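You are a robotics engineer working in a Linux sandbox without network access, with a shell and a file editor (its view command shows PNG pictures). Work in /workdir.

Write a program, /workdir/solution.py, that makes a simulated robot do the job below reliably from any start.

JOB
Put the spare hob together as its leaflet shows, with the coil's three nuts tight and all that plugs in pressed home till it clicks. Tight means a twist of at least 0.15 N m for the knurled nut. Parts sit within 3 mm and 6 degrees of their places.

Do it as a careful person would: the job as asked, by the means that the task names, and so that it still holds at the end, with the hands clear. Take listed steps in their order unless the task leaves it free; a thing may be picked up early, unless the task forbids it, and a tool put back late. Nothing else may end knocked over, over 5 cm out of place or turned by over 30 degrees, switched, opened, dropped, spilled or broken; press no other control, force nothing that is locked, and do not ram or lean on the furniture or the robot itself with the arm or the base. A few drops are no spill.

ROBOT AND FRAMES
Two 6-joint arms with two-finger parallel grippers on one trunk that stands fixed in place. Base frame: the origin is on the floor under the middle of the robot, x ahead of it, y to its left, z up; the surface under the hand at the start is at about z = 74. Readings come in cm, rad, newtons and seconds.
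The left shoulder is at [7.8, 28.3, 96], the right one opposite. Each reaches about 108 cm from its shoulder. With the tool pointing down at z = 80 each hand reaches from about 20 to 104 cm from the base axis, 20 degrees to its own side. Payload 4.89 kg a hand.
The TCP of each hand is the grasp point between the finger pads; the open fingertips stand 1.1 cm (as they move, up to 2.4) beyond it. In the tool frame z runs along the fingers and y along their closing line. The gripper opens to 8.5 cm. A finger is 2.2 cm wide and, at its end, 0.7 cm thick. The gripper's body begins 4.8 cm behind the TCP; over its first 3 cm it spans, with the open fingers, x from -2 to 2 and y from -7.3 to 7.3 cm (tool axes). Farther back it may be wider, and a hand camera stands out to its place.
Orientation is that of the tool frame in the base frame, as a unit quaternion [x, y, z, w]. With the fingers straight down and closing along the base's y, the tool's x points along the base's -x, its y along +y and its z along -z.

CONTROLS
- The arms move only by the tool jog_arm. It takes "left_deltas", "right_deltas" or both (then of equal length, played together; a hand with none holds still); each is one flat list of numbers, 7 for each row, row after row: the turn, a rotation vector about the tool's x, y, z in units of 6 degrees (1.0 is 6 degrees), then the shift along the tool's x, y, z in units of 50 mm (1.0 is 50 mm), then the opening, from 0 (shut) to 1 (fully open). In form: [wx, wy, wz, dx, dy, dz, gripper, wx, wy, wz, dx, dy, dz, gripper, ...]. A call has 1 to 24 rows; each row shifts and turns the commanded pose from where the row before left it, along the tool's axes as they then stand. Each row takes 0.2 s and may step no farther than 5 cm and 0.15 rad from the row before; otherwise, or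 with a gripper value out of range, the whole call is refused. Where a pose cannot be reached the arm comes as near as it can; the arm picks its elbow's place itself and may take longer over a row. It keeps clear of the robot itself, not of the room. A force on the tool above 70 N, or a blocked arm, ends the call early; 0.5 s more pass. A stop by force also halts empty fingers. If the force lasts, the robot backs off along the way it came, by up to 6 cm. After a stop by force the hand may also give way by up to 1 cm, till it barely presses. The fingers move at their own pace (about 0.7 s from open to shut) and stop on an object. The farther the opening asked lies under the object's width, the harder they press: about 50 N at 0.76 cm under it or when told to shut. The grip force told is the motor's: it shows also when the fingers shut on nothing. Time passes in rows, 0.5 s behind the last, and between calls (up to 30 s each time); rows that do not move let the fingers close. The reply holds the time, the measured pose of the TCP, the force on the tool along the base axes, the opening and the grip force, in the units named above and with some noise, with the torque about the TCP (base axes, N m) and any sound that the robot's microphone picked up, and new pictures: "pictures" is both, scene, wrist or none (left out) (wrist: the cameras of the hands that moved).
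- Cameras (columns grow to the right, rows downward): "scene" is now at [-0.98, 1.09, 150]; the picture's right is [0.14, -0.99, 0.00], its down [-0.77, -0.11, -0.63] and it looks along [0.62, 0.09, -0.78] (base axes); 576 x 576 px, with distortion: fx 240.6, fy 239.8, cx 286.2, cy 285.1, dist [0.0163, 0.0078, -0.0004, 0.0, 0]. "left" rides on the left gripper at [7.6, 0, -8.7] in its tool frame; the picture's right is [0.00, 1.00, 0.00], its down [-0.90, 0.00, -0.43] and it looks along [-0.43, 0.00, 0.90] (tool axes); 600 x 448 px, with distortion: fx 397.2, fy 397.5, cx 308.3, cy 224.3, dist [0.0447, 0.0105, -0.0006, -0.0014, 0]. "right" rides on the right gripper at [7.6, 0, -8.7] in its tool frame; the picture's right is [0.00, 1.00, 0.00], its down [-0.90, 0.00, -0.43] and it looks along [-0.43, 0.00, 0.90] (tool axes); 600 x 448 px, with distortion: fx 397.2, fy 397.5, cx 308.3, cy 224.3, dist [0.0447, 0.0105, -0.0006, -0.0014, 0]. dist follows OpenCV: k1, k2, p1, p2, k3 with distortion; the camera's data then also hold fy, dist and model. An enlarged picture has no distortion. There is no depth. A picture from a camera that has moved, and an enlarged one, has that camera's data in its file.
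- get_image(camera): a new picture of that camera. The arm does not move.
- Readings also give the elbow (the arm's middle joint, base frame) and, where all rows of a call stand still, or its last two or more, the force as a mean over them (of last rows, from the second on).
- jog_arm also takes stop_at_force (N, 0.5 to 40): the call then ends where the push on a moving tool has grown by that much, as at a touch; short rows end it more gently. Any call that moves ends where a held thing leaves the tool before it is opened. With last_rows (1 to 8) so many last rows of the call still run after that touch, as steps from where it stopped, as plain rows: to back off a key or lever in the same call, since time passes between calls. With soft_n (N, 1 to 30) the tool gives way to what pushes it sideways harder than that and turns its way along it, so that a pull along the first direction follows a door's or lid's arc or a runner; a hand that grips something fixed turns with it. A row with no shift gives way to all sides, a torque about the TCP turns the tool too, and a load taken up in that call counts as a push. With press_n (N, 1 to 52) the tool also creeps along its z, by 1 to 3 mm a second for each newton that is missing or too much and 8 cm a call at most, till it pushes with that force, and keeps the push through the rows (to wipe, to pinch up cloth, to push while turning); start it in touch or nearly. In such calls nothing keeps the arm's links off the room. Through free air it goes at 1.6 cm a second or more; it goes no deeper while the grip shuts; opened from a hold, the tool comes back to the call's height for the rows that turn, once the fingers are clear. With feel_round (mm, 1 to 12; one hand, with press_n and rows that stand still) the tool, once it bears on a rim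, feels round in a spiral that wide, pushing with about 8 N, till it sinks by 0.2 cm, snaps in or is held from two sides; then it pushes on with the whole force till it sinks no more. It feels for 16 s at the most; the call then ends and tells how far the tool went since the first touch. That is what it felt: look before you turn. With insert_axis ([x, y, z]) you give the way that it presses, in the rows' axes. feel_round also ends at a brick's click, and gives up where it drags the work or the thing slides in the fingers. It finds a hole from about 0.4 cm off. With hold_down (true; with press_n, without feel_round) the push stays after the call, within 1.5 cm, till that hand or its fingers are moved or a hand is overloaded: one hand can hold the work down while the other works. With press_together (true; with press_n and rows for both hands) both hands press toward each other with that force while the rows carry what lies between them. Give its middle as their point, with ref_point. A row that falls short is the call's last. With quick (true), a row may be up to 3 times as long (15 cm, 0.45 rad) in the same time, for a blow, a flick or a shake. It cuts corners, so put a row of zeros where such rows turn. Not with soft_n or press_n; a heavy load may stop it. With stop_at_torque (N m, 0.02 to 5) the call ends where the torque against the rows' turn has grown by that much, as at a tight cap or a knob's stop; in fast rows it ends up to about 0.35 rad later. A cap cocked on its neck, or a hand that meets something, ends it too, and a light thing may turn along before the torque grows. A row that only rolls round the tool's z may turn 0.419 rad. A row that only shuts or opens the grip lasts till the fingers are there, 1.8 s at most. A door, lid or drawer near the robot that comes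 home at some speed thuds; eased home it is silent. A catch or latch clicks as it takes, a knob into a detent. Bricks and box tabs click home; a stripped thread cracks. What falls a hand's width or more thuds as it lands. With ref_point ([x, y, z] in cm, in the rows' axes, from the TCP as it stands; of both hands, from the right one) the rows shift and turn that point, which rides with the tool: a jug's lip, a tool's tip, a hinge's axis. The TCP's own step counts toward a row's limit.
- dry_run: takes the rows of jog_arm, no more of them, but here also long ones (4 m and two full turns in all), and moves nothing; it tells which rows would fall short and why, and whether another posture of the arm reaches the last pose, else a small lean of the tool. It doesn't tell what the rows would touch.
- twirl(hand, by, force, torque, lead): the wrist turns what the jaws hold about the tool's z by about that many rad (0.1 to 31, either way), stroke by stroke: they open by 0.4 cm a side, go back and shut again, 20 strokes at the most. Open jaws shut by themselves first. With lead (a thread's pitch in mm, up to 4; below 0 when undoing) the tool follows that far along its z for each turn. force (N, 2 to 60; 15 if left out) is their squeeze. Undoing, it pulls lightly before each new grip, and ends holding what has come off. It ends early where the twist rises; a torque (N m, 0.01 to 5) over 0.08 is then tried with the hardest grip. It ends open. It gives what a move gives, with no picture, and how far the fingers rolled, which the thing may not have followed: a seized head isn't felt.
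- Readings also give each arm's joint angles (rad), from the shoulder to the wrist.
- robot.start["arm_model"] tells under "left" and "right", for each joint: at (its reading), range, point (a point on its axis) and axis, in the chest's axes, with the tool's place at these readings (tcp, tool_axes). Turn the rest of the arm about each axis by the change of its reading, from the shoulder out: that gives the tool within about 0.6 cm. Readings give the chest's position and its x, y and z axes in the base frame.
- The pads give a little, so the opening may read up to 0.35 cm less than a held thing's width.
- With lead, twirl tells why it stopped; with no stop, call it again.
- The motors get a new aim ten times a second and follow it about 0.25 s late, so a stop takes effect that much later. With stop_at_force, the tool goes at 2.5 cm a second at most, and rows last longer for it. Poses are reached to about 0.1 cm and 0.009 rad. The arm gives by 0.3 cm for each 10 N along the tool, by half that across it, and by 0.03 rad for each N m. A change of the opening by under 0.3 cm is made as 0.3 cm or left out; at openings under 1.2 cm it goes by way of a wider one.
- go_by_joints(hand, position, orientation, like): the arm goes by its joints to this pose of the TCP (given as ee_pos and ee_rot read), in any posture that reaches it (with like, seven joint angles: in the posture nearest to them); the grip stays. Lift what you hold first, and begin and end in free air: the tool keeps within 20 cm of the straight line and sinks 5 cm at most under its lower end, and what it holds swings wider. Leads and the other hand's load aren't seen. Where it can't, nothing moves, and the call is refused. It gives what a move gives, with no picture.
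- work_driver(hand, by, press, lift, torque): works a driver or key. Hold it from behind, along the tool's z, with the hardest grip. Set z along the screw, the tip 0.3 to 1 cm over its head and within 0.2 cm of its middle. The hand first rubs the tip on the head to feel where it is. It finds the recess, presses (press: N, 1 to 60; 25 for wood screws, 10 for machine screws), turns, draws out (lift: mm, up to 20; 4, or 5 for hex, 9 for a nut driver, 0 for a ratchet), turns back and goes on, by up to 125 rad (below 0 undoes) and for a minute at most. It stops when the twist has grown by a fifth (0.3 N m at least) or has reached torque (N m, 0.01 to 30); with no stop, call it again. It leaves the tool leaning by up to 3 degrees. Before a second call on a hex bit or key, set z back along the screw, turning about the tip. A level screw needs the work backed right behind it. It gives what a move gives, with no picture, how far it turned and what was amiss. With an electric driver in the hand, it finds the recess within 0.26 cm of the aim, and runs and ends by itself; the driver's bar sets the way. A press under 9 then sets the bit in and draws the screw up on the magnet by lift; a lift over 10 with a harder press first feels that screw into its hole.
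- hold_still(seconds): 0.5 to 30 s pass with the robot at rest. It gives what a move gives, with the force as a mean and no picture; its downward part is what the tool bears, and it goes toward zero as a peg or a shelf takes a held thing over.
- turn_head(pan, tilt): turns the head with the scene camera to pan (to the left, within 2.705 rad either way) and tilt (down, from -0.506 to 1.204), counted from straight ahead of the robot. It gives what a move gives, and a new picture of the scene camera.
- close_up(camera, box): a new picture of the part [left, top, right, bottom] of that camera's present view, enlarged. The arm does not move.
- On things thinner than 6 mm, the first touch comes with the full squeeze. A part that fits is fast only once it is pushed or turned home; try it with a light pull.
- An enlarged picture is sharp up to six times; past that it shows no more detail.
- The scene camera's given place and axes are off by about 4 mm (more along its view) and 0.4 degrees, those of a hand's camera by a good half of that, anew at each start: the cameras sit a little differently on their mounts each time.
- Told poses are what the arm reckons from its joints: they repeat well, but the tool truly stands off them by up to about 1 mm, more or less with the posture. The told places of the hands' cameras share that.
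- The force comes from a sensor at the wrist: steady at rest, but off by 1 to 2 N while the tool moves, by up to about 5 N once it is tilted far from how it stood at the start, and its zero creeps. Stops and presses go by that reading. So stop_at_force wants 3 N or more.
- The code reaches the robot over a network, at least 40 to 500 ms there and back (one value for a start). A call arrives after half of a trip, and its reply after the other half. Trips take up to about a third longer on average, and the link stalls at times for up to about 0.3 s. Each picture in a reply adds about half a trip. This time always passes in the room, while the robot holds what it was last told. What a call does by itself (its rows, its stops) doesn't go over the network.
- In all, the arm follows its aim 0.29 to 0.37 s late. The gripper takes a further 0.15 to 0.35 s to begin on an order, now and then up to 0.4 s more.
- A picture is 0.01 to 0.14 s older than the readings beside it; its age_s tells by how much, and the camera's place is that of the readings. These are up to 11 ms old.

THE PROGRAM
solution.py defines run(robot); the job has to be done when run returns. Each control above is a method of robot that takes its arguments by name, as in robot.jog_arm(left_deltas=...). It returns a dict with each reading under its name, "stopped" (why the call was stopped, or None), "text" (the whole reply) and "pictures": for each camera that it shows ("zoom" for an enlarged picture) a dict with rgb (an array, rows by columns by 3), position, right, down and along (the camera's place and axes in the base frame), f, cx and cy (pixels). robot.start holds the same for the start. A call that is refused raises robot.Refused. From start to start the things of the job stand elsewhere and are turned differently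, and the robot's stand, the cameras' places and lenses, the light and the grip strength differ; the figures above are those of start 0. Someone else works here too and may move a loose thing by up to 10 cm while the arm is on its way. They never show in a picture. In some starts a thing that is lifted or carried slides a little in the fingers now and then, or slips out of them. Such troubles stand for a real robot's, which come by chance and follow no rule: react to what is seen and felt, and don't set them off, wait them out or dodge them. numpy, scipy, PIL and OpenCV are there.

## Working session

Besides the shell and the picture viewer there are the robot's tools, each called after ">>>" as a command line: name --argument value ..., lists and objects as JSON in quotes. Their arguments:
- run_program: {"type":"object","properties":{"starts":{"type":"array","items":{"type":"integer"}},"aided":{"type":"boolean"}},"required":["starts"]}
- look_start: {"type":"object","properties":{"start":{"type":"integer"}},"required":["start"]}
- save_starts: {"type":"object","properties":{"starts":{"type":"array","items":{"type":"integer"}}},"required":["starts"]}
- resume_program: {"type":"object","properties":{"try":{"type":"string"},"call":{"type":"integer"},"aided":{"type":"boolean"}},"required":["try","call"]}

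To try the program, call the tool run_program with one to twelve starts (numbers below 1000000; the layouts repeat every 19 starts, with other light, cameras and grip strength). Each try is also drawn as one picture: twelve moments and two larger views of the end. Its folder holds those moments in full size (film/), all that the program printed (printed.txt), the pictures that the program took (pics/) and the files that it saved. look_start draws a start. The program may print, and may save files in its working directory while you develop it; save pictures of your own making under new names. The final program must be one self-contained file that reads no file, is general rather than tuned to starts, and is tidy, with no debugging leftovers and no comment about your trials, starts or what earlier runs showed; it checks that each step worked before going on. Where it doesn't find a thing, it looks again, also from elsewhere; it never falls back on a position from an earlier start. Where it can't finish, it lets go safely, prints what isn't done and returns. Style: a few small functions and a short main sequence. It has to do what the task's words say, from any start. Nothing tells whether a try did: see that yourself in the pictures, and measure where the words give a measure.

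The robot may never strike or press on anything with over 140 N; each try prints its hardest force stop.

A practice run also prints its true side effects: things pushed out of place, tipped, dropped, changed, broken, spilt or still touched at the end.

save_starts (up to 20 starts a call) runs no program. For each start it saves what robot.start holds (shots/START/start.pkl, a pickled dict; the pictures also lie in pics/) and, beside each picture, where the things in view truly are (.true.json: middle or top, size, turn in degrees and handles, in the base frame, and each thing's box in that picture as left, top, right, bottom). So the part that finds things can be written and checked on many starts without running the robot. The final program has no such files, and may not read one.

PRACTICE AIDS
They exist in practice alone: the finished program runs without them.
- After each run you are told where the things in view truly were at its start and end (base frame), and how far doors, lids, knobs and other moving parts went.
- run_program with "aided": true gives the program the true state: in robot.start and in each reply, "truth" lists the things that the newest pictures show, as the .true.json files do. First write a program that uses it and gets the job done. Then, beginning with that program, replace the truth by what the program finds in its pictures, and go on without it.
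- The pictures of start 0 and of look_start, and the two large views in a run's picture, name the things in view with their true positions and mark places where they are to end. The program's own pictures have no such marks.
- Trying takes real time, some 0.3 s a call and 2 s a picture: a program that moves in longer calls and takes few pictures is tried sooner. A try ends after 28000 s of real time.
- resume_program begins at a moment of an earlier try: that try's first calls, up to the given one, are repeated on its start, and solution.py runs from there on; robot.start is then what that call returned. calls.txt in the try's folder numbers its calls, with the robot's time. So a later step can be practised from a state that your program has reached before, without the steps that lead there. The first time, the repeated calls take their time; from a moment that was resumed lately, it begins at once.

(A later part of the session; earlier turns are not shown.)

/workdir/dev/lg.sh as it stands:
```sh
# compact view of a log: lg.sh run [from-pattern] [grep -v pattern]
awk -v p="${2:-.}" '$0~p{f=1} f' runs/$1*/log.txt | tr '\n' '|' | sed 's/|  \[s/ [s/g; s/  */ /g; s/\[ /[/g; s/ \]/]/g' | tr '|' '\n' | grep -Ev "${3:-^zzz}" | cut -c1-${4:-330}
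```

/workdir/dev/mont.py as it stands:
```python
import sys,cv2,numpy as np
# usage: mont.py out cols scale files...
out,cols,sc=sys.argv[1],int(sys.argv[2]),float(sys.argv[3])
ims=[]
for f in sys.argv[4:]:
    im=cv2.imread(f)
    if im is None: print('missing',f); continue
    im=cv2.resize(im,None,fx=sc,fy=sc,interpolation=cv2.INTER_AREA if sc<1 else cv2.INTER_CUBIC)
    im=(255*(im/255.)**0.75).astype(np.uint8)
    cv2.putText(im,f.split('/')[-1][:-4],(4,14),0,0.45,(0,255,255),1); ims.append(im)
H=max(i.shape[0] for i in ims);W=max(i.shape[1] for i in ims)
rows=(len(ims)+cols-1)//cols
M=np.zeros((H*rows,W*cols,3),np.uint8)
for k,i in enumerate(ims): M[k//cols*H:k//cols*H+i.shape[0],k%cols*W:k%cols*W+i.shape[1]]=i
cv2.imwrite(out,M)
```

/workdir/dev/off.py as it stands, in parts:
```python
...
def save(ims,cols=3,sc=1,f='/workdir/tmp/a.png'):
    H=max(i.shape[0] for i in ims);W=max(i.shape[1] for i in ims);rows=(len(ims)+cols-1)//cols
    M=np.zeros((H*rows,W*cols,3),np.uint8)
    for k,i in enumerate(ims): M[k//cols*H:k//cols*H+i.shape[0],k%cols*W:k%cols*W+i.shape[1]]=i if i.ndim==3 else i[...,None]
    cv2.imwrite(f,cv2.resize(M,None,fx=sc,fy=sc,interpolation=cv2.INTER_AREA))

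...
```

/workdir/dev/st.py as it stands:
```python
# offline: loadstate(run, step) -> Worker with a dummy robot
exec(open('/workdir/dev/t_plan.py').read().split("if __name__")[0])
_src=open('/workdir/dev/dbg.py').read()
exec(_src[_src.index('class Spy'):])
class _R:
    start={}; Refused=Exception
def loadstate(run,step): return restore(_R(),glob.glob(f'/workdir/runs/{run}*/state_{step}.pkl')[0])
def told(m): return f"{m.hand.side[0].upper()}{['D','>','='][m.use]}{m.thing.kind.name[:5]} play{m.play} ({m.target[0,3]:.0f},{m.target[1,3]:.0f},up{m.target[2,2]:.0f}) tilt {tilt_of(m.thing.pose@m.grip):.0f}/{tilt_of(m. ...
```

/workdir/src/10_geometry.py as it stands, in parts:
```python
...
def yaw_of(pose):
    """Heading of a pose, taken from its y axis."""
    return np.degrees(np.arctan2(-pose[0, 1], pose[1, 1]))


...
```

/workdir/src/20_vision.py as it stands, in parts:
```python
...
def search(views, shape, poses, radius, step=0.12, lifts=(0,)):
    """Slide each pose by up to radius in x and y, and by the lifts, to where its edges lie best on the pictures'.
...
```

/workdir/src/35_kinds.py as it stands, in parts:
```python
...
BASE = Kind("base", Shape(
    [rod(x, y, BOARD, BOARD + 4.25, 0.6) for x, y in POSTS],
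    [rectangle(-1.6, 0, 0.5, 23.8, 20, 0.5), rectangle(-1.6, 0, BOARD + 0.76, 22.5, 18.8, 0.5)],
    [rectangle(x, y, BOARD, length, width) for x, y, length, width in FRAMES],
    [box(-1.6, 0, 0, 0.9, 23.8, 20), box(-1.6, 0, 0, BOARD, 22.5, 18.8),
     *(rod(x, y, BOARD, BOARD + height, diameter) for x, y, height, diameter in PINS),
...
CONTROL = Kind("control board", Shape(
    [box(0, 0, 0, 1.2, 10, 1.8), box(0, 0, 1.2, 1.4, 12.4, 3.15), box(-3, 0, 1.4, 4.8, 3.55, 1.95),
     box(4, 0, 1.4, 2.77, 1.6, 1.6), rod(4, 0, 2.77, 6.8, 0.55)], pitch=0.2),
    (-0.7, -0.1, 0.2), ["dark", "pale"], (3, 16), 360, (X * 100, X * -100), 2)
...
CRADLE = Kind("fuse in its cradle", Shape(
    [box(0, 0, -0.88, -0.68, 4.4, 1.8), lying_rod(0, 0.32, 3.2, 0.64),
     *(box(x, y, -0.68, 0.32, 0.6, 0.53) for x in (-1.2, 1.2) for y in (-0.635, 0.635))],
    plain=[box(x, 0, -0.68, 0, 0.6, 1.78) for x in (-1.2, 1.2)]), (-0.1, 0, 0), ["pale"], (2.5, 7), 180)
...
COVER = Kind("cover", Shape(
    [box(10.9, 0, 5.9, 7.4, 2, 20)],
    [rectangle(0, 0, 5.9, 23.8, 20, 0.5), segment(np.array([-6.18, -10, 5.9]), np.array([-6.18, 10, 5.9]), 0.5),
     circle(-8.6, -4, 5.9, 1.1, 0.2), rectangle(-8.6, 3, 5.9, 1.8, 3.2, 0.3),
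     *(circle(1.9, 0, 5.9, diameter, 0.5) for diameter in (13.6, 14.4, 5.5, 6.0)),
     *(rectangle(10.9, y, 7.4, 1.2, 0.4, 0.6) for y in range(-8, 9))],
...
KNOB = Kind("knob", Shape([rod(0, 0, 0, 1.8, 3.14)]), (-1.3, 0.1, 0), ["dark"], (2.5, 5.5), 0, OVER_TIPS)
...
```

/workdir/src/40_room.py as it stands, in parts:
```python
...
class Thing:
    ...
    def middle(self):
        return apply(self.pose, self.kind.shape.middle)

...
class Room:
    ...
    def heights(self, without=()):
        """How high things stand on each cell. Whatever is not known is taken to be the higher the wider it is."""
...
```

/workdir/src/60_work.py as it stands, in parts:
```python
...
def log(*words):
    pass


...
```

```bash
cd /workdir && bash dev/lg.sh 023_start39 "state 17" '^zzz' 260 | head -30; bash dev/lg.sh 023_start39 "." '^zzz' 200 | head -16 | grep -v ^room; echo; grep -n -B8 -A4 "70 N\|too high\|above" runs/023_start45/log.txt | cut -c1-260 | head -40
python3 - <<'E'
import glob,re,collections
tot=[];clicks=collections.defaultdict(list)
for f in sorted(glob.glob('/workdir/runs/0[12]*/log.txt')):
    if f.split('/')[-2][:3] in('021','022'): nuts=False
    else: nuts=True
    s=0;kind=None;last=None;felt=False
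    for l in open(f):
        if l.startswith('MOVE'): kind=l.split()[2]; s=0; last=None; felt=False
        if l.startswith('felt'): felt=True
        m=re.search(r'fingers rolled: ([\d.]+)',l)
        if m: s+=float(m[1])
        if l.startswith('pushed') and 'True' in l: clicks[kind].append(l.split()[1]+'f'*felt)
        if l.startswith('seated') and kind=='nut' and nuts: tot.append((round(s,1),l.split()[2]))
print(sorted(tot))
for k,v in clicks.items(): print(k,sorted(collections.Counter(v).items()))
E
```

```text
== state 17 at call 714
real 2189 cpu 135
GAVE UP the hands cannot get the cover to its place
== state end at call 714
calibrated True
calibrated True
MOVE left choke 1 0.60 [67.13 15.26 74.85] [58. 8.]
sight choke 0.00 [-1.18 0.85] -8.00 [s001]
TROUBLE the choke is not where it was [67.34 15.39 81.54]
MOVE left control board 1 0.60 [68.29 3.82 75.2] [58. 6.]
sight control board 0.87 [0.42 -0.08] -0.13 [s002]
grip -0.01 3.60 3.55 43.30
gripped 0.75 [0.08 -0.11] 0.00 [s003]
put 0.08 [-1.8, -2.1, 5.0]
MOVE left base 0 0.60 [86.84 13.34 76.92] [79.95 10.49]
sight base 0.81 [0.07 0.09] 0.23 [s004]
grip 0.09 0.24 0.28 50.20
MOVE left base 0 0.60 [82.46 12.02 76.92] [79.96 10.47]
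sight base 0.81 [0.21 0.11] 0.69 [s005]

104-  [s028]
105-base 0.81 [-0.02  0.07  0.11] [-0.15  0.17  0.01]
106-  [s029]
107-aim [-0.04 -0.02] [ 0.12  0.06 -0.05]
108-lowered 0.78 [0.2, -0.1, 0.3] True
109-pushed 12 78.83 False
110-pushed 24 78.83 False
111-pushed 38 78.76 False
112:   #297 jog_arm stopped in row 10 (left hand): the force on the tool passed its limit at 70 N (the readings are from after the stop); the commanded pose is now the measured one
113-pushed 50 78.06 False
114-depth [0.17 0.03 0.01] [0.01, 0.0, 0.01]
115-   #298 jog_arm the left tool went since the first touch: [-0.37, -0.06, -0.49] / stopped in row 2 (left hand): it sank and bears again, or is held from two sides; the commanded pose is now the measured one
116-felt [-0.16 -0.05 -0.47]
[(11.0, '0.53'), (11.2, '0.46'), (11.3, '0.44'), (35.3, '0.12'), (35.4, '0.07'), (35.6, '0.03'), (35.6, '0.08'), (35.8, '0.00'), (37.5, '0.08'), (37.6, '-0.02'), (37.6, '-0.05'), (37.6, '0.00'), (37.6, '0.01'), (37.6, '0.03'), (37.6, '0.04'), (37.6, '0.06'), (37.6, '0.06'), (37.6, '0.08'), (37.6, '0.09'), (37.8, '-0.01'), (37.8, '-0.05'), (37.8, '0.02'), (37.8, '0.05'), (37.8, '0.07'), (37.8, '0.08'), (37.8, '0.17'), (38.0, '-0.11'), (38.0, '0.00'), (38.0, '0.03'), (38.1, '0.06')]
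filter [('12', 1), ('24', 8), ('24f', 1), ('38', 10), ('38f', 1)]
relay [('24', 11), ('24f', 1), ('38', 7), ('38f', 1), ('50', 2)]
capacitor [('24', 21), ('24f', 2), ('38', 14), ('38f', 1)]
control [('12', 1), ('12f', 2), ('24', 11), ('38', 4), ('38f', 2)]
fuse [('12', 6), ('24', 8)]
red [('12', 13)]
knob [('24', 4), ('24f', 1), ('38', 5)]
```

```bash
cd /workdir && grep -l "fingers rolled: 11\.\|fingers rolled: 10\.9" runs/0*/log.txt; for f in $(grep -l "fingers rolled: 11\.\|fingers rolled: 10\.9" runs/0*/log.txt); do echo $f; grep -v "^  \[s" $f | grep -B12 -A2 "fingers rolled: 11\.\|fingers rolled: 10\.9" | cut -c1-170; done; echo; grep -h -A0 "^grip .* 2.14" runs/018*/log.txt runs/023*/log.txt | awk '{print $3}' | sort | uniq -c | tr '\n' ';'
```

```text
runs/018_start27/log.txt
runs/023_start39/log.txt
runs/023_start44/log.txt
runs/018_start27/log.txt
grip -0.03 2.12 2.14 50.90
gripped 0.80 [ 0.07 -0.04] -5.08
put 0.41 [0.0, 0.0, 1.6]
MOVE left nut 2 0.60 [62.    0.   74.92] [79.68 30.65]
sight nut 0.87 [-0.2  -0.06] 1.29
grip -0.03 2.12 2.14 50.90
gripped 0.83 [0.01 0.  ] -4.17
held 0.81 0.10 [ 0.04  0.03 -0.03] [ 0.45 -1.16  0.01]
base 0.71 [-0.03  0.08  0.03] [-0.27  0.28 -0.14]
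aim [0.05 0.02] [-0.13  0.34 -0.11]
lowered -0.03 [1.0, -0.3, -0.7] False
depth [-0.05  0.   -0.03] [-0.09, -0.03, -0.02]
   #657 twirl fingers rolled: 11.03 / strokes: 6 / stopped: the twist at the wrist rose to the torque asked for
twirl 0.53 [0.1, 0.2, 0.8] 3.15
seated True 0.53
runs/023_start39/log.txt
grip -0.01 2.06 2.14 37.30
gripped 0.87 [-0.02 -0.  ] 0.00
put 0.41 [1.2, -0.8, -0.5]
MOVE left nut 2 0.60 [58.    8.   74.92] [76.29 18.14]
sight nut 0.89 [0.02 0.08] 2.48
grip 0.00 2.06 2.14 37.50
gripped 0.87 [-0.03  0.02] 0.00
held 0.88 0.09 [-0.01 -0.01 -0.07] [-0.   -1.14  0.  ]
base 0.73 [ 0.02  0.02 -0.05] [0.15 0.36 0.12]
aim [-0.05  0.02] [0.11 0.23 0.31]
lowered -0.02 [-0.4, 0.3, -0.3] True
depth [-0.02  0.05 -0.02] [-0.02, -0.1, -0.01]
   #653 twirl fingers rolled: 11.24 / strokes: 6 / stopped: the twist at the wrist rose to the torque asked for
twirl 0.46 [0.1, 0.8, 0.9] 3.15
seated True 0.46
runs/023_start44/log.txt
grip -0.06 2.13 2.14 46.20
gripped 0.76 [-0.02 -0.05] 0.00
put 0.39 [0.4, 0.5, -0.8]
MOVE left nut 2 0.60 [50.    8.   74.92] [74.45 20.88]
sight nut 0.86 [-0.08  0.09] 2.45
grip 0.06 2.07 2.14 37.60
gripped 0.84 [-0.    0.04] 0.00
held 0.88 0.20 [ 0.03  0.03 -0.14] [-0.   -1.92  0.  ]
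base 0.71 [-0.06  0.07  0.09] [0.14 0.3  0.  ]
aim [ 0.01 -0.  ] [-0.23 -0.11  0.16]
lowered -0.01 [0.0, 0.0, -1.8] True
depth [ 0.01  0.01 -0.01] [-0.02, 0.07, -0.02]
   #744 twirl fingers rolled: 11.257 / strokes: 6 / stopped: the twist at the wrist rose to the torque asked for
twirl 0.44 [0.7, 0.0, 0.2] 3.15
seated True 0.44

     36 ;      2 2.06;      4 2.07;      2 2.08;      5 2.09;      7 2.11;     11 2.12;      6 2.13;
```

```bash
cd /workdir && sed -n 640,657p runs/023_start39/calls.txt | tr '\n' ';'; ls runs/023_start39/pics | tail -8 | tr '\n' ' '; R=runs/023_start39; python3 dev/mont.py tmp/a.png 3 0.9 $R/s098_base.jpg $R/s102_base.jpg $R/s108_base.jpg
```

```text
(no output)
```

View /workdir/tmp/a.png

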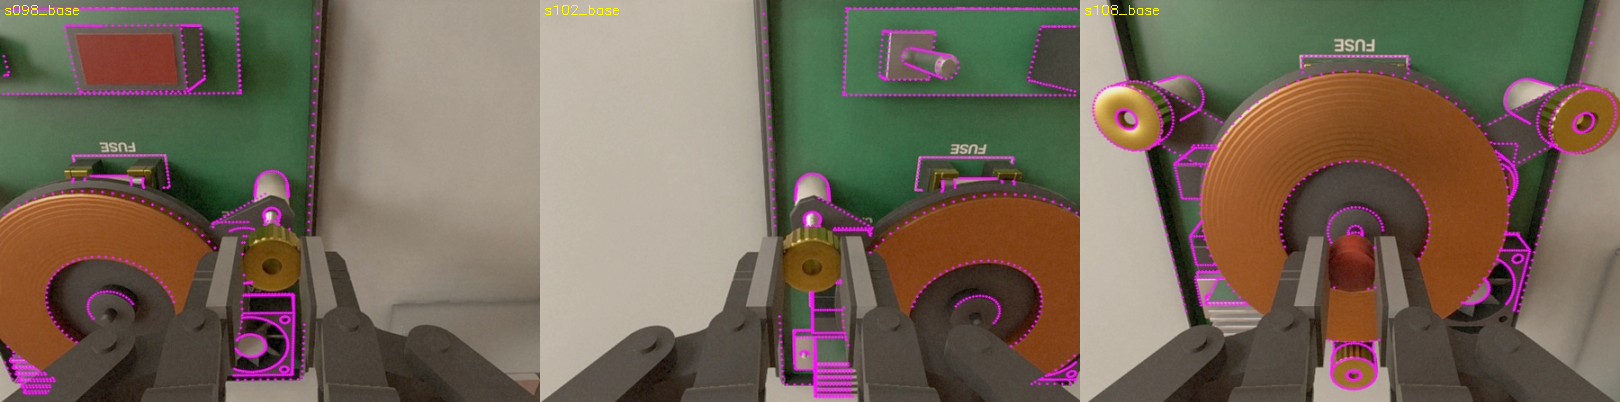

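```bash
cd /workdir && cat > solution.py <<'E'
import cv2, numpy as np
def run(robot):
    def tell(tag, r):
        odd = [l for l in r['text'].split('\n') if l and not l.startswith(('time', 'left_', 'right_', 'chest', 'head pan', 'left joints', 'right joints'))]
        print(tag, r['left_ee_pos'], r['left_finger_gap'], r['left_force'], r['left_torque'], ' / '.join(odd)[:300])
    def pic(tag):
        r = robot.close_up(camera='left', box=[220, 170, 400, 330]); cv2.imwrite(tag + '.jpg', r['pictures']['zoom']['rgb'][:, :, ::-1])
        print('   ', [(t['centre'], t.get('yaw'), t.get('tilt')) for t in r.get('truth', []) if 'nut' in t['name']])
    pic('a0')
    tell('on', robot.twirl(hand='left', by=16, lead=1.0, torque=0.25)); pic('a1')
    tell('off', robot.twirl(hand='left', by=-5, lead=-1.0)); pic('a2')
    tell('on', robot.twirl(hand='left', by=12, lead=1.0, torque=0.25)); pic('a3')
    tell('off', robot.twirl(hand='left', by=-18, lead=-1.0)); pic('a4')
    tell('on', robot.twirl(hand='left', by=22, lead=1.0, torque=0.25)); pic('a5')
E
```

```text
(no output)
```

>>> resume_program --try "023_start39" --call 652 --aided true

```text
start 39: the program ran to its end; ended at 1520 s after 11 calls; force stops 0; side effects: hob nut0 is still touched; picture: runs/024_start39/film.png
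truly, at the start (base frame, cm): fan middle [87.2, -20.9, 74.7], turned 0.0 degrees; heat sink middle [77.4, -15.5, 75.2], turned 72.0 degrees; copper choke middle [67.3, 15.2, 74.7], turned -35.0 degrees; copper coil middle [99.5, -8.6, 74.9], turned -92.0 degrees; white spacer middle [60.6, -2.5, 75.4], turned -32.0 degrees; white spacer middle [77.0, -6.7, 75.4], turned 137.0 degrees; white spacer middle [81.9, -8.5, 75.4], turned -12.0 degrees; glass-topped cover middle [94.5, 38.3, 77.7], turned 2.0 degrees; black capacitor middle [68.9, -32.3, 74.8], turned -123.0 degrees; black capacitor middle [86.4, -10.2, 74.8], turned 162.0 degrees; blue relay middle [68.1, -22.0, 74.9], turned -160.0 degrees; yellow filter middle [81.1, -25.3, 74.6], turned 168.0 degrees; fuse middle [75.8, 47.8, 75.2], turned -90.0 degrees; control board middle [68.3, 3.7, 75.2], turned -88.0 degrees; knurled nut middle [74.7, -25.5, 74.7], turned -105.0 degrees; knurled nut middle [65.6, -14.6, 74.7], turned -96.0 degrees
truly, at the end (base frame, cm): fan middle [85.9, 17.0, 75.8], turned 1.0 degrees; heat sink middle [87.5, 5.3, 76.3], turned -89.0 degrees; copper choke middle [80.1, 16.7, 75.8], turned -35.0 degrees; copper coil middle [82.1, 10.7, 78.9], turned -89.0 degrees; white spacer middle [88.6, 10.8, 76.5], turned -39.0 degrees; white spacer middle [76.3, 18.1, 76.5], turned 145.0 degrees; white spacer middle [76.5, 3.1, 76.5], turned -10.0 degrees; glass-topped cover middle [94.5, 38.3, 77.7], turned 2.0 degrees; black capacitor middle [83.4, 4.7, 76.3], turned -89.0 degrees; fuse middle [75.6, 10.6, 76.5], turned -89.0 degrees; control board middle [70.0, 10.5, 78.6], turned -89.0 degrees; knurled nut middle [76.3, 18.1, 79.5], turned 153.0 degrees; knurled nut middle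 [65.6, -14.6, 74.7], turned -96.0 degrees; knurled nut middle [88.5, 10.8, 79.0], turned 154.0 degrees; hob knob middle [96.2, -30.4, 74.9], turned -94.0 degrees; spare hob base middle [78.6, 10.7, 76.7], turned -89.0 degrees
    [([76.3, 18.1, 79.6], -107.0, 0), ([65.6, -14.6, 74.7], -96.0, 0)]
on [76.29, 18.13, 82.03] 3.15 [-0.2, 0.5, 0.4] [-0.07, -0.08, -0.02] fingers rolled: 11.257 / strokes: 6 / stopped: the twist at the wrist rose to the torque asked for
    [([76.3, 18.1, 79.4], -63.0, 0), ([65.6, -14.6, 74.7], -96.0, 0)]
off [76.3, 18.18, 82.16] 3.15 [-0.3, -0.2, 0.9] [0.05, -0.08, -0.01] fingers rolled: -4.992 / strokes: 4
    [([76.3, 18.1, 79.5], -136.0, 0), ([65.6, -14.6, 74.7], -96.0, 0)]
on [76.29, 18.18, 82.09] 3.15 [-0.4, 1.0, 0.5] [-0.13, -0.1, -0.01] fingers rolled: 4.59 / strokes: 4 / stopped: the twist at the wrist rose to the torque asked for
    [([76.3, 18.1, 79.4], -66.0, 0), ([65.6, -14.6, 74.7], -96.0, 0)]
off [76.27, 18.16, 82.82] 2.06 [-0.3, 0.6, -1.1] [-0.07, -0.09, -0.03] fingers rolled: -12.235 / strokes: 6 / stopped: it has come off its thread and is still held
    [([76.2, 18.1, 80.1], -85.0, 1), ([65.6, -14.6, 74.7], -96.0, 0)]
on [76.29, 18.35, 82.66] 0.0 [0.2, 0.3, 0.7] [-0.01, 0.0, 0.0] fingers rolled: 8.378 / strokes: 3 / stopped: the grip shut on nothing
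    [([76.3, 18.1, 79.5], 153.0, 0), ([65.6, -14.6, 74.7], -96.0, 0)]
```

```bash
cd /workdir; R=runs/024_start39; python3 dev/mont.py tmp/a.png 3 0.75 $R/a0.jpg $R/a1.jpg $R/a2.jpg $R/a3.jpg $R/a4.jpg $R/a5.jpg
```

```text
(no output)
```

View /workdir/tmp/a.png

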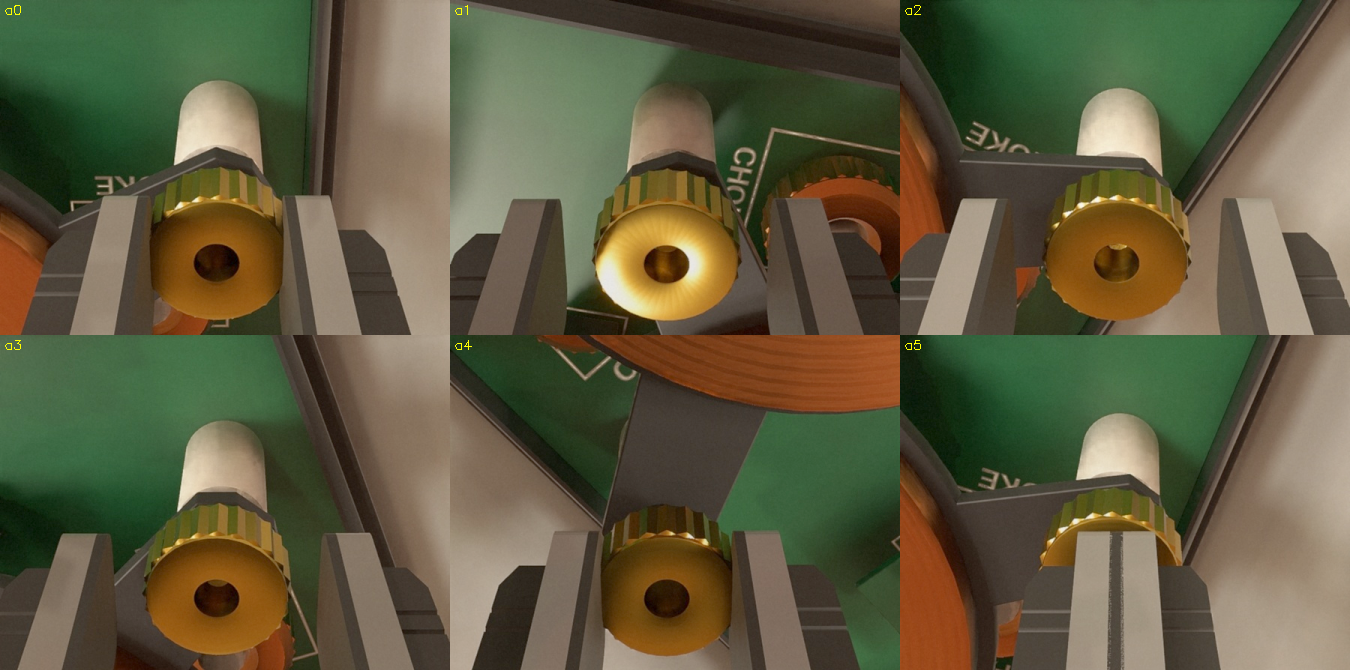

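```bash
cd /workdir && cat > tmp/hd.py <<'E'
import cv2, numpy as np
def tell(tag, r):
    odd = [l for l in r['text'].split('\n') if l and not l.startswith(('time', 'left_', 'right_', 'chest', 'head pan', 'left joints', 'right joints'))]
    print(tag, r['left_ee_pos'], r['left_finger_gap'], r['left_force'], r['left_torque'], ' / '.join(odd)[:200])
def pic(robot, tag=None):
    r = robot.get_image(camera='left')
    if tag: cv2.imwrite(tag + '.jpg', r['pictures']['left']['rgb'][:, :, ::-1])
    print('   ', [(t['name'][-4:], t['centre'], t.get('yaw'), t.get('tilt')) for t in r.get('truth', []) if ('nut' in t['name'] or 'coil' in t['name']) and t['centre'][1] > 10])
def down(robot, cm, gap, **kw):
    n = int(abs(cm) / .2) + 1
    return robot.jog_arm(left_deltas=[0, 0, 0, 0, 0, cm / 5 / n, gap / 8.5] * n, pictures='none', **kw)
E
cat tmp/hd.py > solution.py; cat >> solution.py <<'E'
def run(robot):
    pic(robot, 'a0')
    tell('on', robot.twirl(hand='left', by=16, lead=1.0, torque=0.25)); pic(robot, 'a1')
    r = robot.twirl(hand='left', by=-18, lead=-1.0); tell('off', r); pic(robot)
    tell('down', down(robot, r['left_ee_pos'][2] - 82.17, 1.34, stop_at_force=5)); pic(robot)
    tell('on', robot.twirl(hand='left', by=16, lead=1.0, torque=0.25)); pic(robot, 'a2')
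E
```

```text
(no output)
```

>>> resume_program --try "023_start39" --call 652 --aided true

```text
start 39: the program ran to its end; ended at 1469 s after 9 calls; force stops 0; side effects: none; picture: runs/025_start39/film.png
truly, at the start (base frame, cm): fan middle [87.2, -20.9, 74.7], turned 0.0 degrees; heat sink middle [77.4, -15.5, 75.2], turned 72.0 degrees; copper choke middle [67.3, 15.2, 74.7], turned -35.0 degrees; copper coil middle [99.5, -8.6, 74.9], turned -92.0 degrees; white spacer middle [60.6, -2.5, 75.4], turned -32.0 degrees; white spacer middle [77.0, -6.7, 75.4], turned 137.0 degrees; white spacer middle [81.9, -8.5, 75.4], turned -12.0 degrees; glass-topped cover middle [94.5, 38.3, 77.7], turned 2.0 degrees; black capacitor middle [68.9, -32.3, 74.8], turned -123.0 degrees; black capacitor middle [86.4, -10.2, 74.8], turned 162.0 degrees; blue relay middle [68.1, -22.0, 74.9], turned -160.0 degrees; yellow filter middle [81.1, -25.3, 74.6], turned 168.0 degrees; fuse middle [75.8, 47.8, 75.2], turned -90.0 degrees; control board middle [68.3, 3.7, 75.2], turned -88.0 degrees; knurled nut middle [74.7, -25.5, 74.7], turned -105.0 degrees; knurled nut middle [65.6, -14.6, 74.7], turned -96.0 degrees
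truly, at the end (base frame, cm): fan middle [85.9, 17.0, 75.8], turned 1.0 degrees; heat sink middle [87.5, 5.3, 76.3], turned -89.0 degrees; copper choke middle [80.2, 16.7, 75.8], turned -35.0 degrees; copper coil middle [82.1, 10.7, 78.9], turned -89.0 degrees; white spacer middle [76.3, 18.1, 76.5], turned 145.0 degrees; white spacer middle [76.5, 3.2, 76.5], turned -10.0 degrees; glass-topped cover middle [94.5, 38.3, 77.7], turned 2.0 degrees; black capacitor middle [83.4, 4.7, 76.3], turned -89.0 degrees; fuse middle [75.6, 10.6, 76.5], turned -89.0 degrees; control board middle [70.0, 10.5, 78.6], turned -89.0 degrees; knurled nut middle [76.3, 18.1, 79.4], turned -21.0 degrees; knurled nut middle [65.6, -14.6, 74.7], turned -96.0 degrees; knurled nut middle [88.5, 10.8, 79.0], turned 154.0 degrees; hob knob middle [96.2, -30.4, 74.9], turned -94.0 degrees; spare hob base middle [78.6, 10.7, 76.7], turned -89.0 degrees; spare hob leaflet middle [119.1, 10.5, 87.3], turned -90.0 degrees
    [('coil', [82.1, 10.7, 78.9], -89.0, 2), (' nut', [76.3, 18.1, 79.6], -107.0, 0), (' nut', [88.5, 10.8, 79.0], 154.0, 0)]
on [76.3, 18.15, 82.06] 3.15 [-0.2, 0.5, 0.4] [-0.07, -0.08, -0.02] fingers rolled: 11.257 / strokes: 6 / stopped: the twist at the wrist rose to the torque asked for
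    [('coil', [82.1, 10.7, 78.9], -89.0, 2), (' nut', [76.3, 18.1, 79.4], -63.0, 0), (' nut', [88.5, 10.8, 79.0], 154.0, 0)]
off [76.3, 18.09, 82.82] 2.03 [-0.5, 0.7, 0.2] [-0.08, -0.14, -0.02] fingers rolled: -13.282 / strokes: 6 / stopped: it has come off its thread and is still held
    [('coil', [82.1, 10.7, 78.9], -89.0, 2), (' nut', [76.2, 18.1, 80.1], -22.0, 1), (' nut', [88.5, 10.8, 79.0], 154.0, 0)]
down [76.33, 18.09, 82.34] 2.06 [-0.6, 1.0, 3.2] [-0.12, -0.13, -0.01] 
    [('coil', [82.1, 10.7, 78.9], -89.0, 2), (' nut', [76.3, 18.1, 79.6], -22.0, 1), (' nut', [88.5, 10.8, 79.0], 154.0, 0)]
on [76.28, 18.18, 82.11] 3.15 [-0.2, 0.3, 0.2] [-0.04, -0.09, 0.0] fingers rolled: 12.357 / strokes: 6 / stopped: the twist at the wrist rose to the torque asked for
    [('coil', [82.1, 10.7, 78.9], -89.0, 2), (' nut', [76.3, 18.1, 79.4], -21.0, 0), (' nut', [88.5, 10.8, 79.0], 154.0, 0)]
```

```bash
cd /workdir && for f in runs/018*/log.txt runs/023*/log.txt; do echo "$f $(grep -c 'rolled: 11\.' $f)"; bash dev/lg.sh $(basename $(dirname $f)) "state 12" '^zzz' 150 | awk '/state 13/{exit} /^(aim|lowered|depth|felt|seated|review|TROUBLE|held)/' | sed 's/ \[s[0-9]*\]//g' | tr '\n' ';'; echo; done
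```

```text
runs/018_start20/log.txt 0

runs/018_start22/log.txt 0
held 0.81 0.04 [0. -0.02 -0.03] [-0.02 0.01 -0.03];aim [0.02 -0.01] [0.23 0.11 -0.08];lowered 0.08 [0.0, 0.9, -1.2] False;depth [0.03 0.01 0.] [0.0, -0.06, -0.05];seated True 0.00;review 0.71 [-0. -0.] 0.04;
runs/018_start23/log.txt 0
held 0.79 0.05 [-0. -0.01 0.03] [-0.05 -0.06 0.04];aim [0.01 -0.] [-0. 0.11 -0.23];lowered 0.06 [-0.9, 0.7, -2.1] False;depth [-0.05 -0.03 0.03] [-0.08, -0.02, 0.0];seated True 0.03;review 0.72 [-0.01 -0.01] 0.13;
runs/018_start24/log.txt 0

runs/018_start25/log.txt 0

runs/018_start26/log.txt 0

runs/018_start27/log.txt 1
held 0.80 0.05 [0.02 0.01 -0.03] [0.02 -0.05 0.1];aim [-0.03 -0.05] [-0.25 0.2 0.21];lowered 0.28 [0.1, -0.1, 0.2] True;depth [0.03 -0.03 0.12] [-0.09, -0.03, -0.01];seated True 0.12;review 0.63 [0.06 -0.02] -0.08;
runs/018_start28/log.txt 0

runs/023_start38/log.txt 0
held 0.79 0.07 [-0.04 0. -0.01] [-0.21 -0.25 0.07];aim [0.01 -0.03] [0.1 -0.31 -0.02];lowered 0.01 [0.0, 0.7, -2.2] False;depth [-0. 0.01 -0.] [-0.04, 0.02, -0.01];seated False -0.00;review 0.77 [0.01 0.] -0.17;
runs/023_start39/log.txt 1
held 0.79 0.06 [-0.01 -0.02 -0.03] [-0.19 -0.04 0.05];aim [-0.03 0.02] [0. 0. 0.08];lowered 0.23 [0.1, -0.4, -1.4] True;depth [-0.01 0.02 0.11] [0.07, -0.11, 0.01];seated False 0.11;review 0.66 [0.02 0.02] -0.26;
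runs/023_start40/log.txt 0
held 0.82 0.07 [0.01 0. 0.05] [-0.16 0.1 -0.09];aim [-0.01 -0.04] [-0. -0.11 0.];lowered 0.04 [1.3, 1.1, -2.5] False;depth [0. 0. 0.02] [-0.16, 0.09, 0.01];seated False 0.02;review 0.74 [-0.01 -0.] 0.47;
runs/023_start41/log.txt 0
TROUBLE the coil is not where it was [74.77 -11.89 82.1];held 0.81 0.05 [0. -0.03 -0.] [-0.14 0.01 -0.11];aim [0.02 -0.05] [0.06 -0.21 0.13];lowered 0.40 [0.1, 0.1, -2.5] True;depth [-0.04 0.02 0.26] [0.03, 0.03, -0.02];seated False 0.26;review 0.67 [0.01 -0.] 0.15;
runs/023_start42/log.txt 0
held 0.77 0.04 [-0.04 -0.01 -0.01] [-0.03 -0.05 -0.03];aim [0.05 -0.02] [0.11 0. -0.11];lowered 0.34 [-0.3, -0.6, -0.1] True;depth [-0.02 -0. 0.26] [0.14, 0.0, -0.04];seated False 0.26;review 0.52 [0.01 -0.02] 0.06;TROUBLE the coil does not sit right [79.46 13.27 85.12];
runs/023_start43/log.txt 0

runs/023_start44/log.txt 1
held 0.79 0.07 [0.01 0.06 -0.01] [-0.01 0.12 -0.09];aim [-0.04 0.01] [0.11 0. 0.11];lowered 0.25 [0.0, 0.0, -2.5] True;depth [-0. -0.02 0.15] [0.07, 0.0, -0.04];seated False 0.15;review 0.64 [0.05 0.03] -0.10;
runs/023_start45/log.txt 0
```

```bash
cd /workdir && R=runs/023_start43; python3 dev/mont.py tmp/a.png 3 0.8 $R/s053_sight.jpg $R/s054_gripped.jpg $R/s055_held.jpg $R/s056_base.jpg $R/s058_review.jpg $R/s059_base.jpg;  for f in runs/018*/log.txt runs/023*/log.txt; do bash dev/lg.sh $(basename $(dirname $f)) "state 8" '^zzz' 150 | awk '/state 9/{exit} /^(lowered|depth|felt|TROUBLE|held|pushed|gripped)/' | sed 's/ \[s[0-9]*\]//g' | head -8 | tr '\n' ';'; echo; done
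```

```text
gripped 0.68 [-0.06 -0.03] 4.74;held 0.67 0.06 [0.04 0.03 0.02] [0.14 0.04 0.05];lowered 0.45 [-1.5, 0.2, -0.3] True;pushed 12 79.01 False;pushed 24 78.70 True;depth [-0.09 -0.06 -0.03] [-0.14, -0.02, 0.1];
gripped 0.91 [0.05 0.07] 0.12;held 0.97 0.13 [0.04 0.07 0.07] [0.06 0.71 -0.27];lowered 0.43 [-0.5, 0.4, -0.1] True;pushed 12 78.60 False;pushed 24 78.58 False;pushed 38 78.57 False;pushed 50 78.50 False;depth [-0.02 0.18 -0.33] [-0.01, 0.0, 0.11];
gripped 0.82 [0. -0.02] -0.11;gripped 0.67 [-0.05 -0.05] 0.03;gripped 0.74 [0.01 -0.03] -1.07;held 0.71 0.18 [-0.01 -0.04 -0.15] [-0.8 0.66 0.42];lowered 0.48 [0.6, -0.6, -0.5] True;pushed 12 78.94 False;pushed 24 78.75 True;depth [0.01 0.01 0.11] [0.0, 0.07, -0.18];



gripped 0.67 [0.01 -0.01] -0.57;held 0.77 0.10 [0.09 0.01 -0.02] [0.19 0.63 -0.11];lowered 0.32 [0.0, 0.4, 2.1] True;pushed 12 78.83 True;depth [0.05 -0.07 0.] [-0.08, -0.05, -0.02];
gripped 0.68 [-0.02 0.05] 4.51;held 0.76 0.17 [0.11 0.04 0.07] [0.24 1.42 -0.03];lowered 0.37 [3.3, 0.1, -1.3] True;pushed 12 79.20 False;pushed 24 78.97 False;pushed 38 78.85 False;pushed 50 78.64 False;depth [0.1 0.02 -0.26] [-0.29, -0.02, 0.28];
gripped 0.84 [-0.11 -0.02] 0.04;gripped 0.88 [0.1 0.01] 0.00;held 0.71 0.08 [0.03 -0.05 -0.] [0. -0.95 0.];lowered 0.32 [-1.1, 1.1, 1.8] True;pushed 12 78.78 True;depth [0.05 -0.02 -0.04] [-0.2, -0.26, -0.13];
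gripped 0.46 [-0. -0.02] 0.00;held 0.87 0.07 [0.01 -0.03 0.04] [0. 0.92 0.];lowered 0.36 [0.7, 0.4, 1.6] True;pushed 12 78.95 False;pushed 24 78.67 True;depth [0.03 -0.05 -0.07] [-0.17, 0.01, 0.02];
gripped 0.83 [0.02 -0.04] -0.12;gripped 0.70 [0.05 -0.03] 0.00;held 0.76 0.28 [-0.08 0.03 -0.25] [0. 0.47 0.];lowered 0.55 [1.2, 0.2, 0.5] True;pushed 12 78.98 False;pushed 24 78.76 True;depth [0.01 0.01 0.16] [0.09, 0.18, -0.1];
gripped 0.77 [-0.03 0.02] 0.07;gripped 0.79 [0.09 -0.02] 0.00;held 0.91 0.04 [0.01 -0.02 0.02] [0. 0.35 0.];lowered 0.33 [0.9, 0.9, 1.2] True;pushed 12 78.67 True;depth [0.06 -0.08 -0.14] [-0.21, 0.08, 0.06];
gripped 0.83 [-0.01 -0.03] 0.12;gripped 0.75 [-0.01 -0.04] 0.00;held 0.62 0.26 [-0.02 -0.02 -0.24] [-0. 0.73 -0.];lowered 0.55 [-0.3, -0.4, -0.5] True;pushed 12 78.80 True;depth [-0.07 -0.03 0.18] [-0.03, -0.05, 0.03];
gripped 0.72 [-0.02 -0.03] 0.00;held 0.59 0.12 [0.11 -0. 0.05] [0. -0.25 -0.];lowered 0.43 [0.8, 1.9, 1.6] True;pushed 12 79.20 False;pushed 24 79.01 False;pushed 38 79.00 False;pushed 50 78.58 False;depth [-0.03 -0.02 -0.24] [-0.27, 0.02, 0.05];
gripped 0.85 [0.04 -0.04] 0.18;gripped 0.86 [-0.01 -0.04] 0.00;held 0.92 0.26 [-0.01 -0.04 -0.25] [-0. -0.06 -0.];lowered 0.64 [-0.3, 1.1, -1.3] True;pushed 12 79.03 False;pushed 24 78.75 True;depth [0.02 0.02 0.21] [-0.37, 0.03, 0.0];
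```

View /workdir/tmp/a.png

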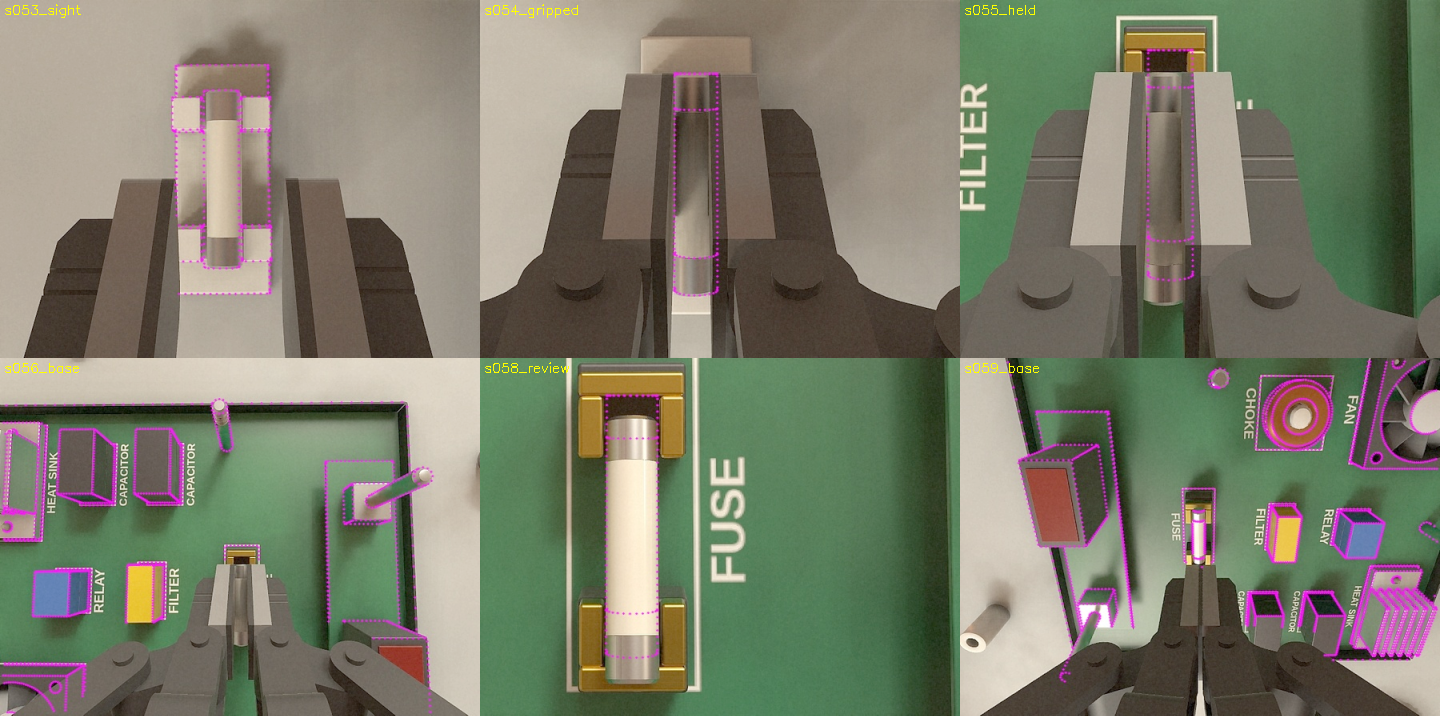

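```bash
cd /workdir && cat dev/t_map.py; sed -n 1,45p dev/t_plan.py; cat > tmp/t1.py <<'E'
exec(open('/workdir/dev/st.py').read())
def hmap(w):
    h=w.room.heights()-74; im=cv2.applyColorMap(np.uint8(np.clip(h*22,0,255)),cv2.COLORMAP_VIRIDIS)[150:620,180:740][::-1,::-1]
    return np.ascontiguousarray(im)
ims=[]
for run,st in (('023_start39','end'),('023_start45','end')):
    w=loadstate(run,st); ims.append(hmap(w)); print(w.room.wall,[(t.kind.name,t.middle.round(1),round(yaw_of(t.pose)),round(t.score,2)) for t in w.room.things if t.kind in (BASE,COVER,CONTROL,KNOB,CRADLE)])
save(ims,2,1.2)
E
python3 tmp/t1.py | sed 's/np.float64//g; s/array//g'
```

```text
exec(open('/workdir/dev/off.py').read())
KN={k.name:k for k in SMALL+LARGE}
ims=[]
for s in map(int,sys.argv[1:]):
    th,bare,known,wall,front=pickle.load(open(f'tmp/room{s}.pkl','rb'))
    im=np.zeros(bare.shape+(3,),np.uint8); im[known]=(120,60,0); im[bare]=(200,200,200)
    for n,p,sc in th:
        for h in Thing(KN[n],p).hulls(): paint(im,((h[:,:2]-CORNER)/CELL)[:,::-1],(0,160,0) if sc>.7 else (0,0,255))
    im[:,int((wall+80)/CELL)]=(0,0,255); im[int(front/CELL)]=(0,0,255)
    im=np.ascontiguousarray(im[100:620,100:800][::-1,::-1]); cv2.putText(im,str(s),(5,20),0,.7,(0,255,255),2); ims.append(im)
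save(ims,cols=3,sc=.85)
exec(open('/workdir/dev/off.py').read())
KN={k.name:k for k in SMALL+LARGE}
def loadroom(s):
    th,bare,known,wall,front=pickle.load(open(f'/workdir/tmp/room{s}.pkl','rb'))
    room=Room(); room.bare,room.known,room.wall,room.front=bare,known,wall,front
    room.things=[Thing(CRADLE,p@shift(z=.88),sc) if n=='cradle' else Thing(KN[n],p,sc) for n,p,sc in th]
    return room
class H:
    def __init__(s,side,sign): s.side,s.sign=side,sign
def why(room,hands,thing,poses):
    P=Planner(room,hands,thing); res=collections.Counter(); best=None
    for pose in poses:
      for grip,width,use in P.grips(pose,pose,0):
        tool=pose@grip; h=hands[0]; arm=posture(h.sign,shift(z=5)@tool)
        if not arm: res['reach']+=1; continue
        if abs(arm[1])>168: res['roll']+=1; continue
        b=(posture(h.sign,tool)[0][:,None]+7.5*BALL).reshape(-1,3); d=b[:,2]-P.heights[cells_of(b)]
        if d.min()<0: res['ball']+=1; continue
        loc=hand_points(width,*LEEWAYS[-1]); pts=apply(tool,loc); d=pts[:,2]-P.heights[cells_of(pts)]
        if d.min()>0: res['ok']+=1; continue
        res['hand']+=1
        if best is None or (d<0).sum()<best[0]: k=d.argmin(); best=((d<0).sum(),d.min().round(2),loc[k].round(1).tolist(),pts[k].round(1).tolist())
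    return dict(res),best
if __name__=='__main__':
  for s in map(int,sys.argv[1:]):
    room=loadroom(s); hands=[H('left',1),H('right',-1)]; t0=time.time(); out=[]
    base=next(t for t in room.things if t.kind is BASE)
    def bring(thing,goals,seating):
        for _ in range(7):
            t1=time.time()
            try: m=plan(room,hands,thing,goals,seating)
            except Trouble as e: out.append(f'\n  FAIL {thing.kind.name} {thing.middle.round(0)} pick {why(room,hands,thing,[thing.pose])} seat {why(room,hands,thing,goals)}\n'); break
            if m.use<SEAT or m.play<.5 or m.hand.sign<0:
                out.append(f"{m.hand.side[0].upper()}{'=' if m.use==SEAT else '>'}{m.thing.kind.name[:4]}{'' if m.play>.5 else '!'}{('D' if m.play else 'HOOK') if m.use==DRAG else ''}"+('' if m.use==SEAT else f"({m.target[0,3]:.0f},{m.target[1,3]:.0f}{','+str(round(yaw_of(m.target))) if m.thing.kind is COVER else ''})")+(f"{tilt_of(m.thing.pose@m.grip):.0f}/{tilt_of(m.target@m.grip):.0f}" if tilt_of(m.thing.pose@m.grip)>1 else '')+(f'[{time.time()-t1:.0f}s]' if time.time()-t1>3 else ''))
            m.thing.pose=m.target
            if m.thing is thing and any(m.target is g for g in goals): return
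        thing.pose=goals[0]
    g=beyond_reach(base.pose)
    if g>0: bring(base,nearer(base,next(t for t in room.things if t.kind is COVER)),False)
    for step in STEPS:
        thing=max((t for t in room.things if t.kind is (CRADLE if step[0] is FUSE else step[0]) and t.seat is None),key=lambda t:t.score)
        if thing.kind is CRADLE: left=Thing(CRADLE,thing.pose); left.seat=1
        bring(thing,seats(base.pose,step),True); thing.seat=1
        if thing.kind is CRADLE: thing.kind=FUSE; room.things.append(left)
    print(s,f'{time.time()-t0:.0f}s',' '.join(out),flush=True)
59.10000000000001 [('base', ([78.7, 10.8, 76.9]), 0, 1.0), ('knob', ([ 96. , -30.2,  74.9]), 0, 0.77), ('control board', ([70.1, 10.7, 78.5]), -90, 1.0), ('cover', ([94.4, 38.2, 80.6]), 92, (0.74)), ('fuse in its cradle', ([75.6, 47.8, 74.8]), 90, 1.0)]
59.10000000000001 [('base', ([77. , 13.3, 76.9]), 0, 1.0), ('knob', ([51.2,  8.8, 74.9]), -4, 0.83), ('cover', ([58. , 34. , 80.6]), -120, 0.9), ('fuse in its cradle', ([65.9, 47.9, 74.8]), 90, 0.76), ('control board', ([76.1, 56. , 75.2]), 12, 0.83)]
```

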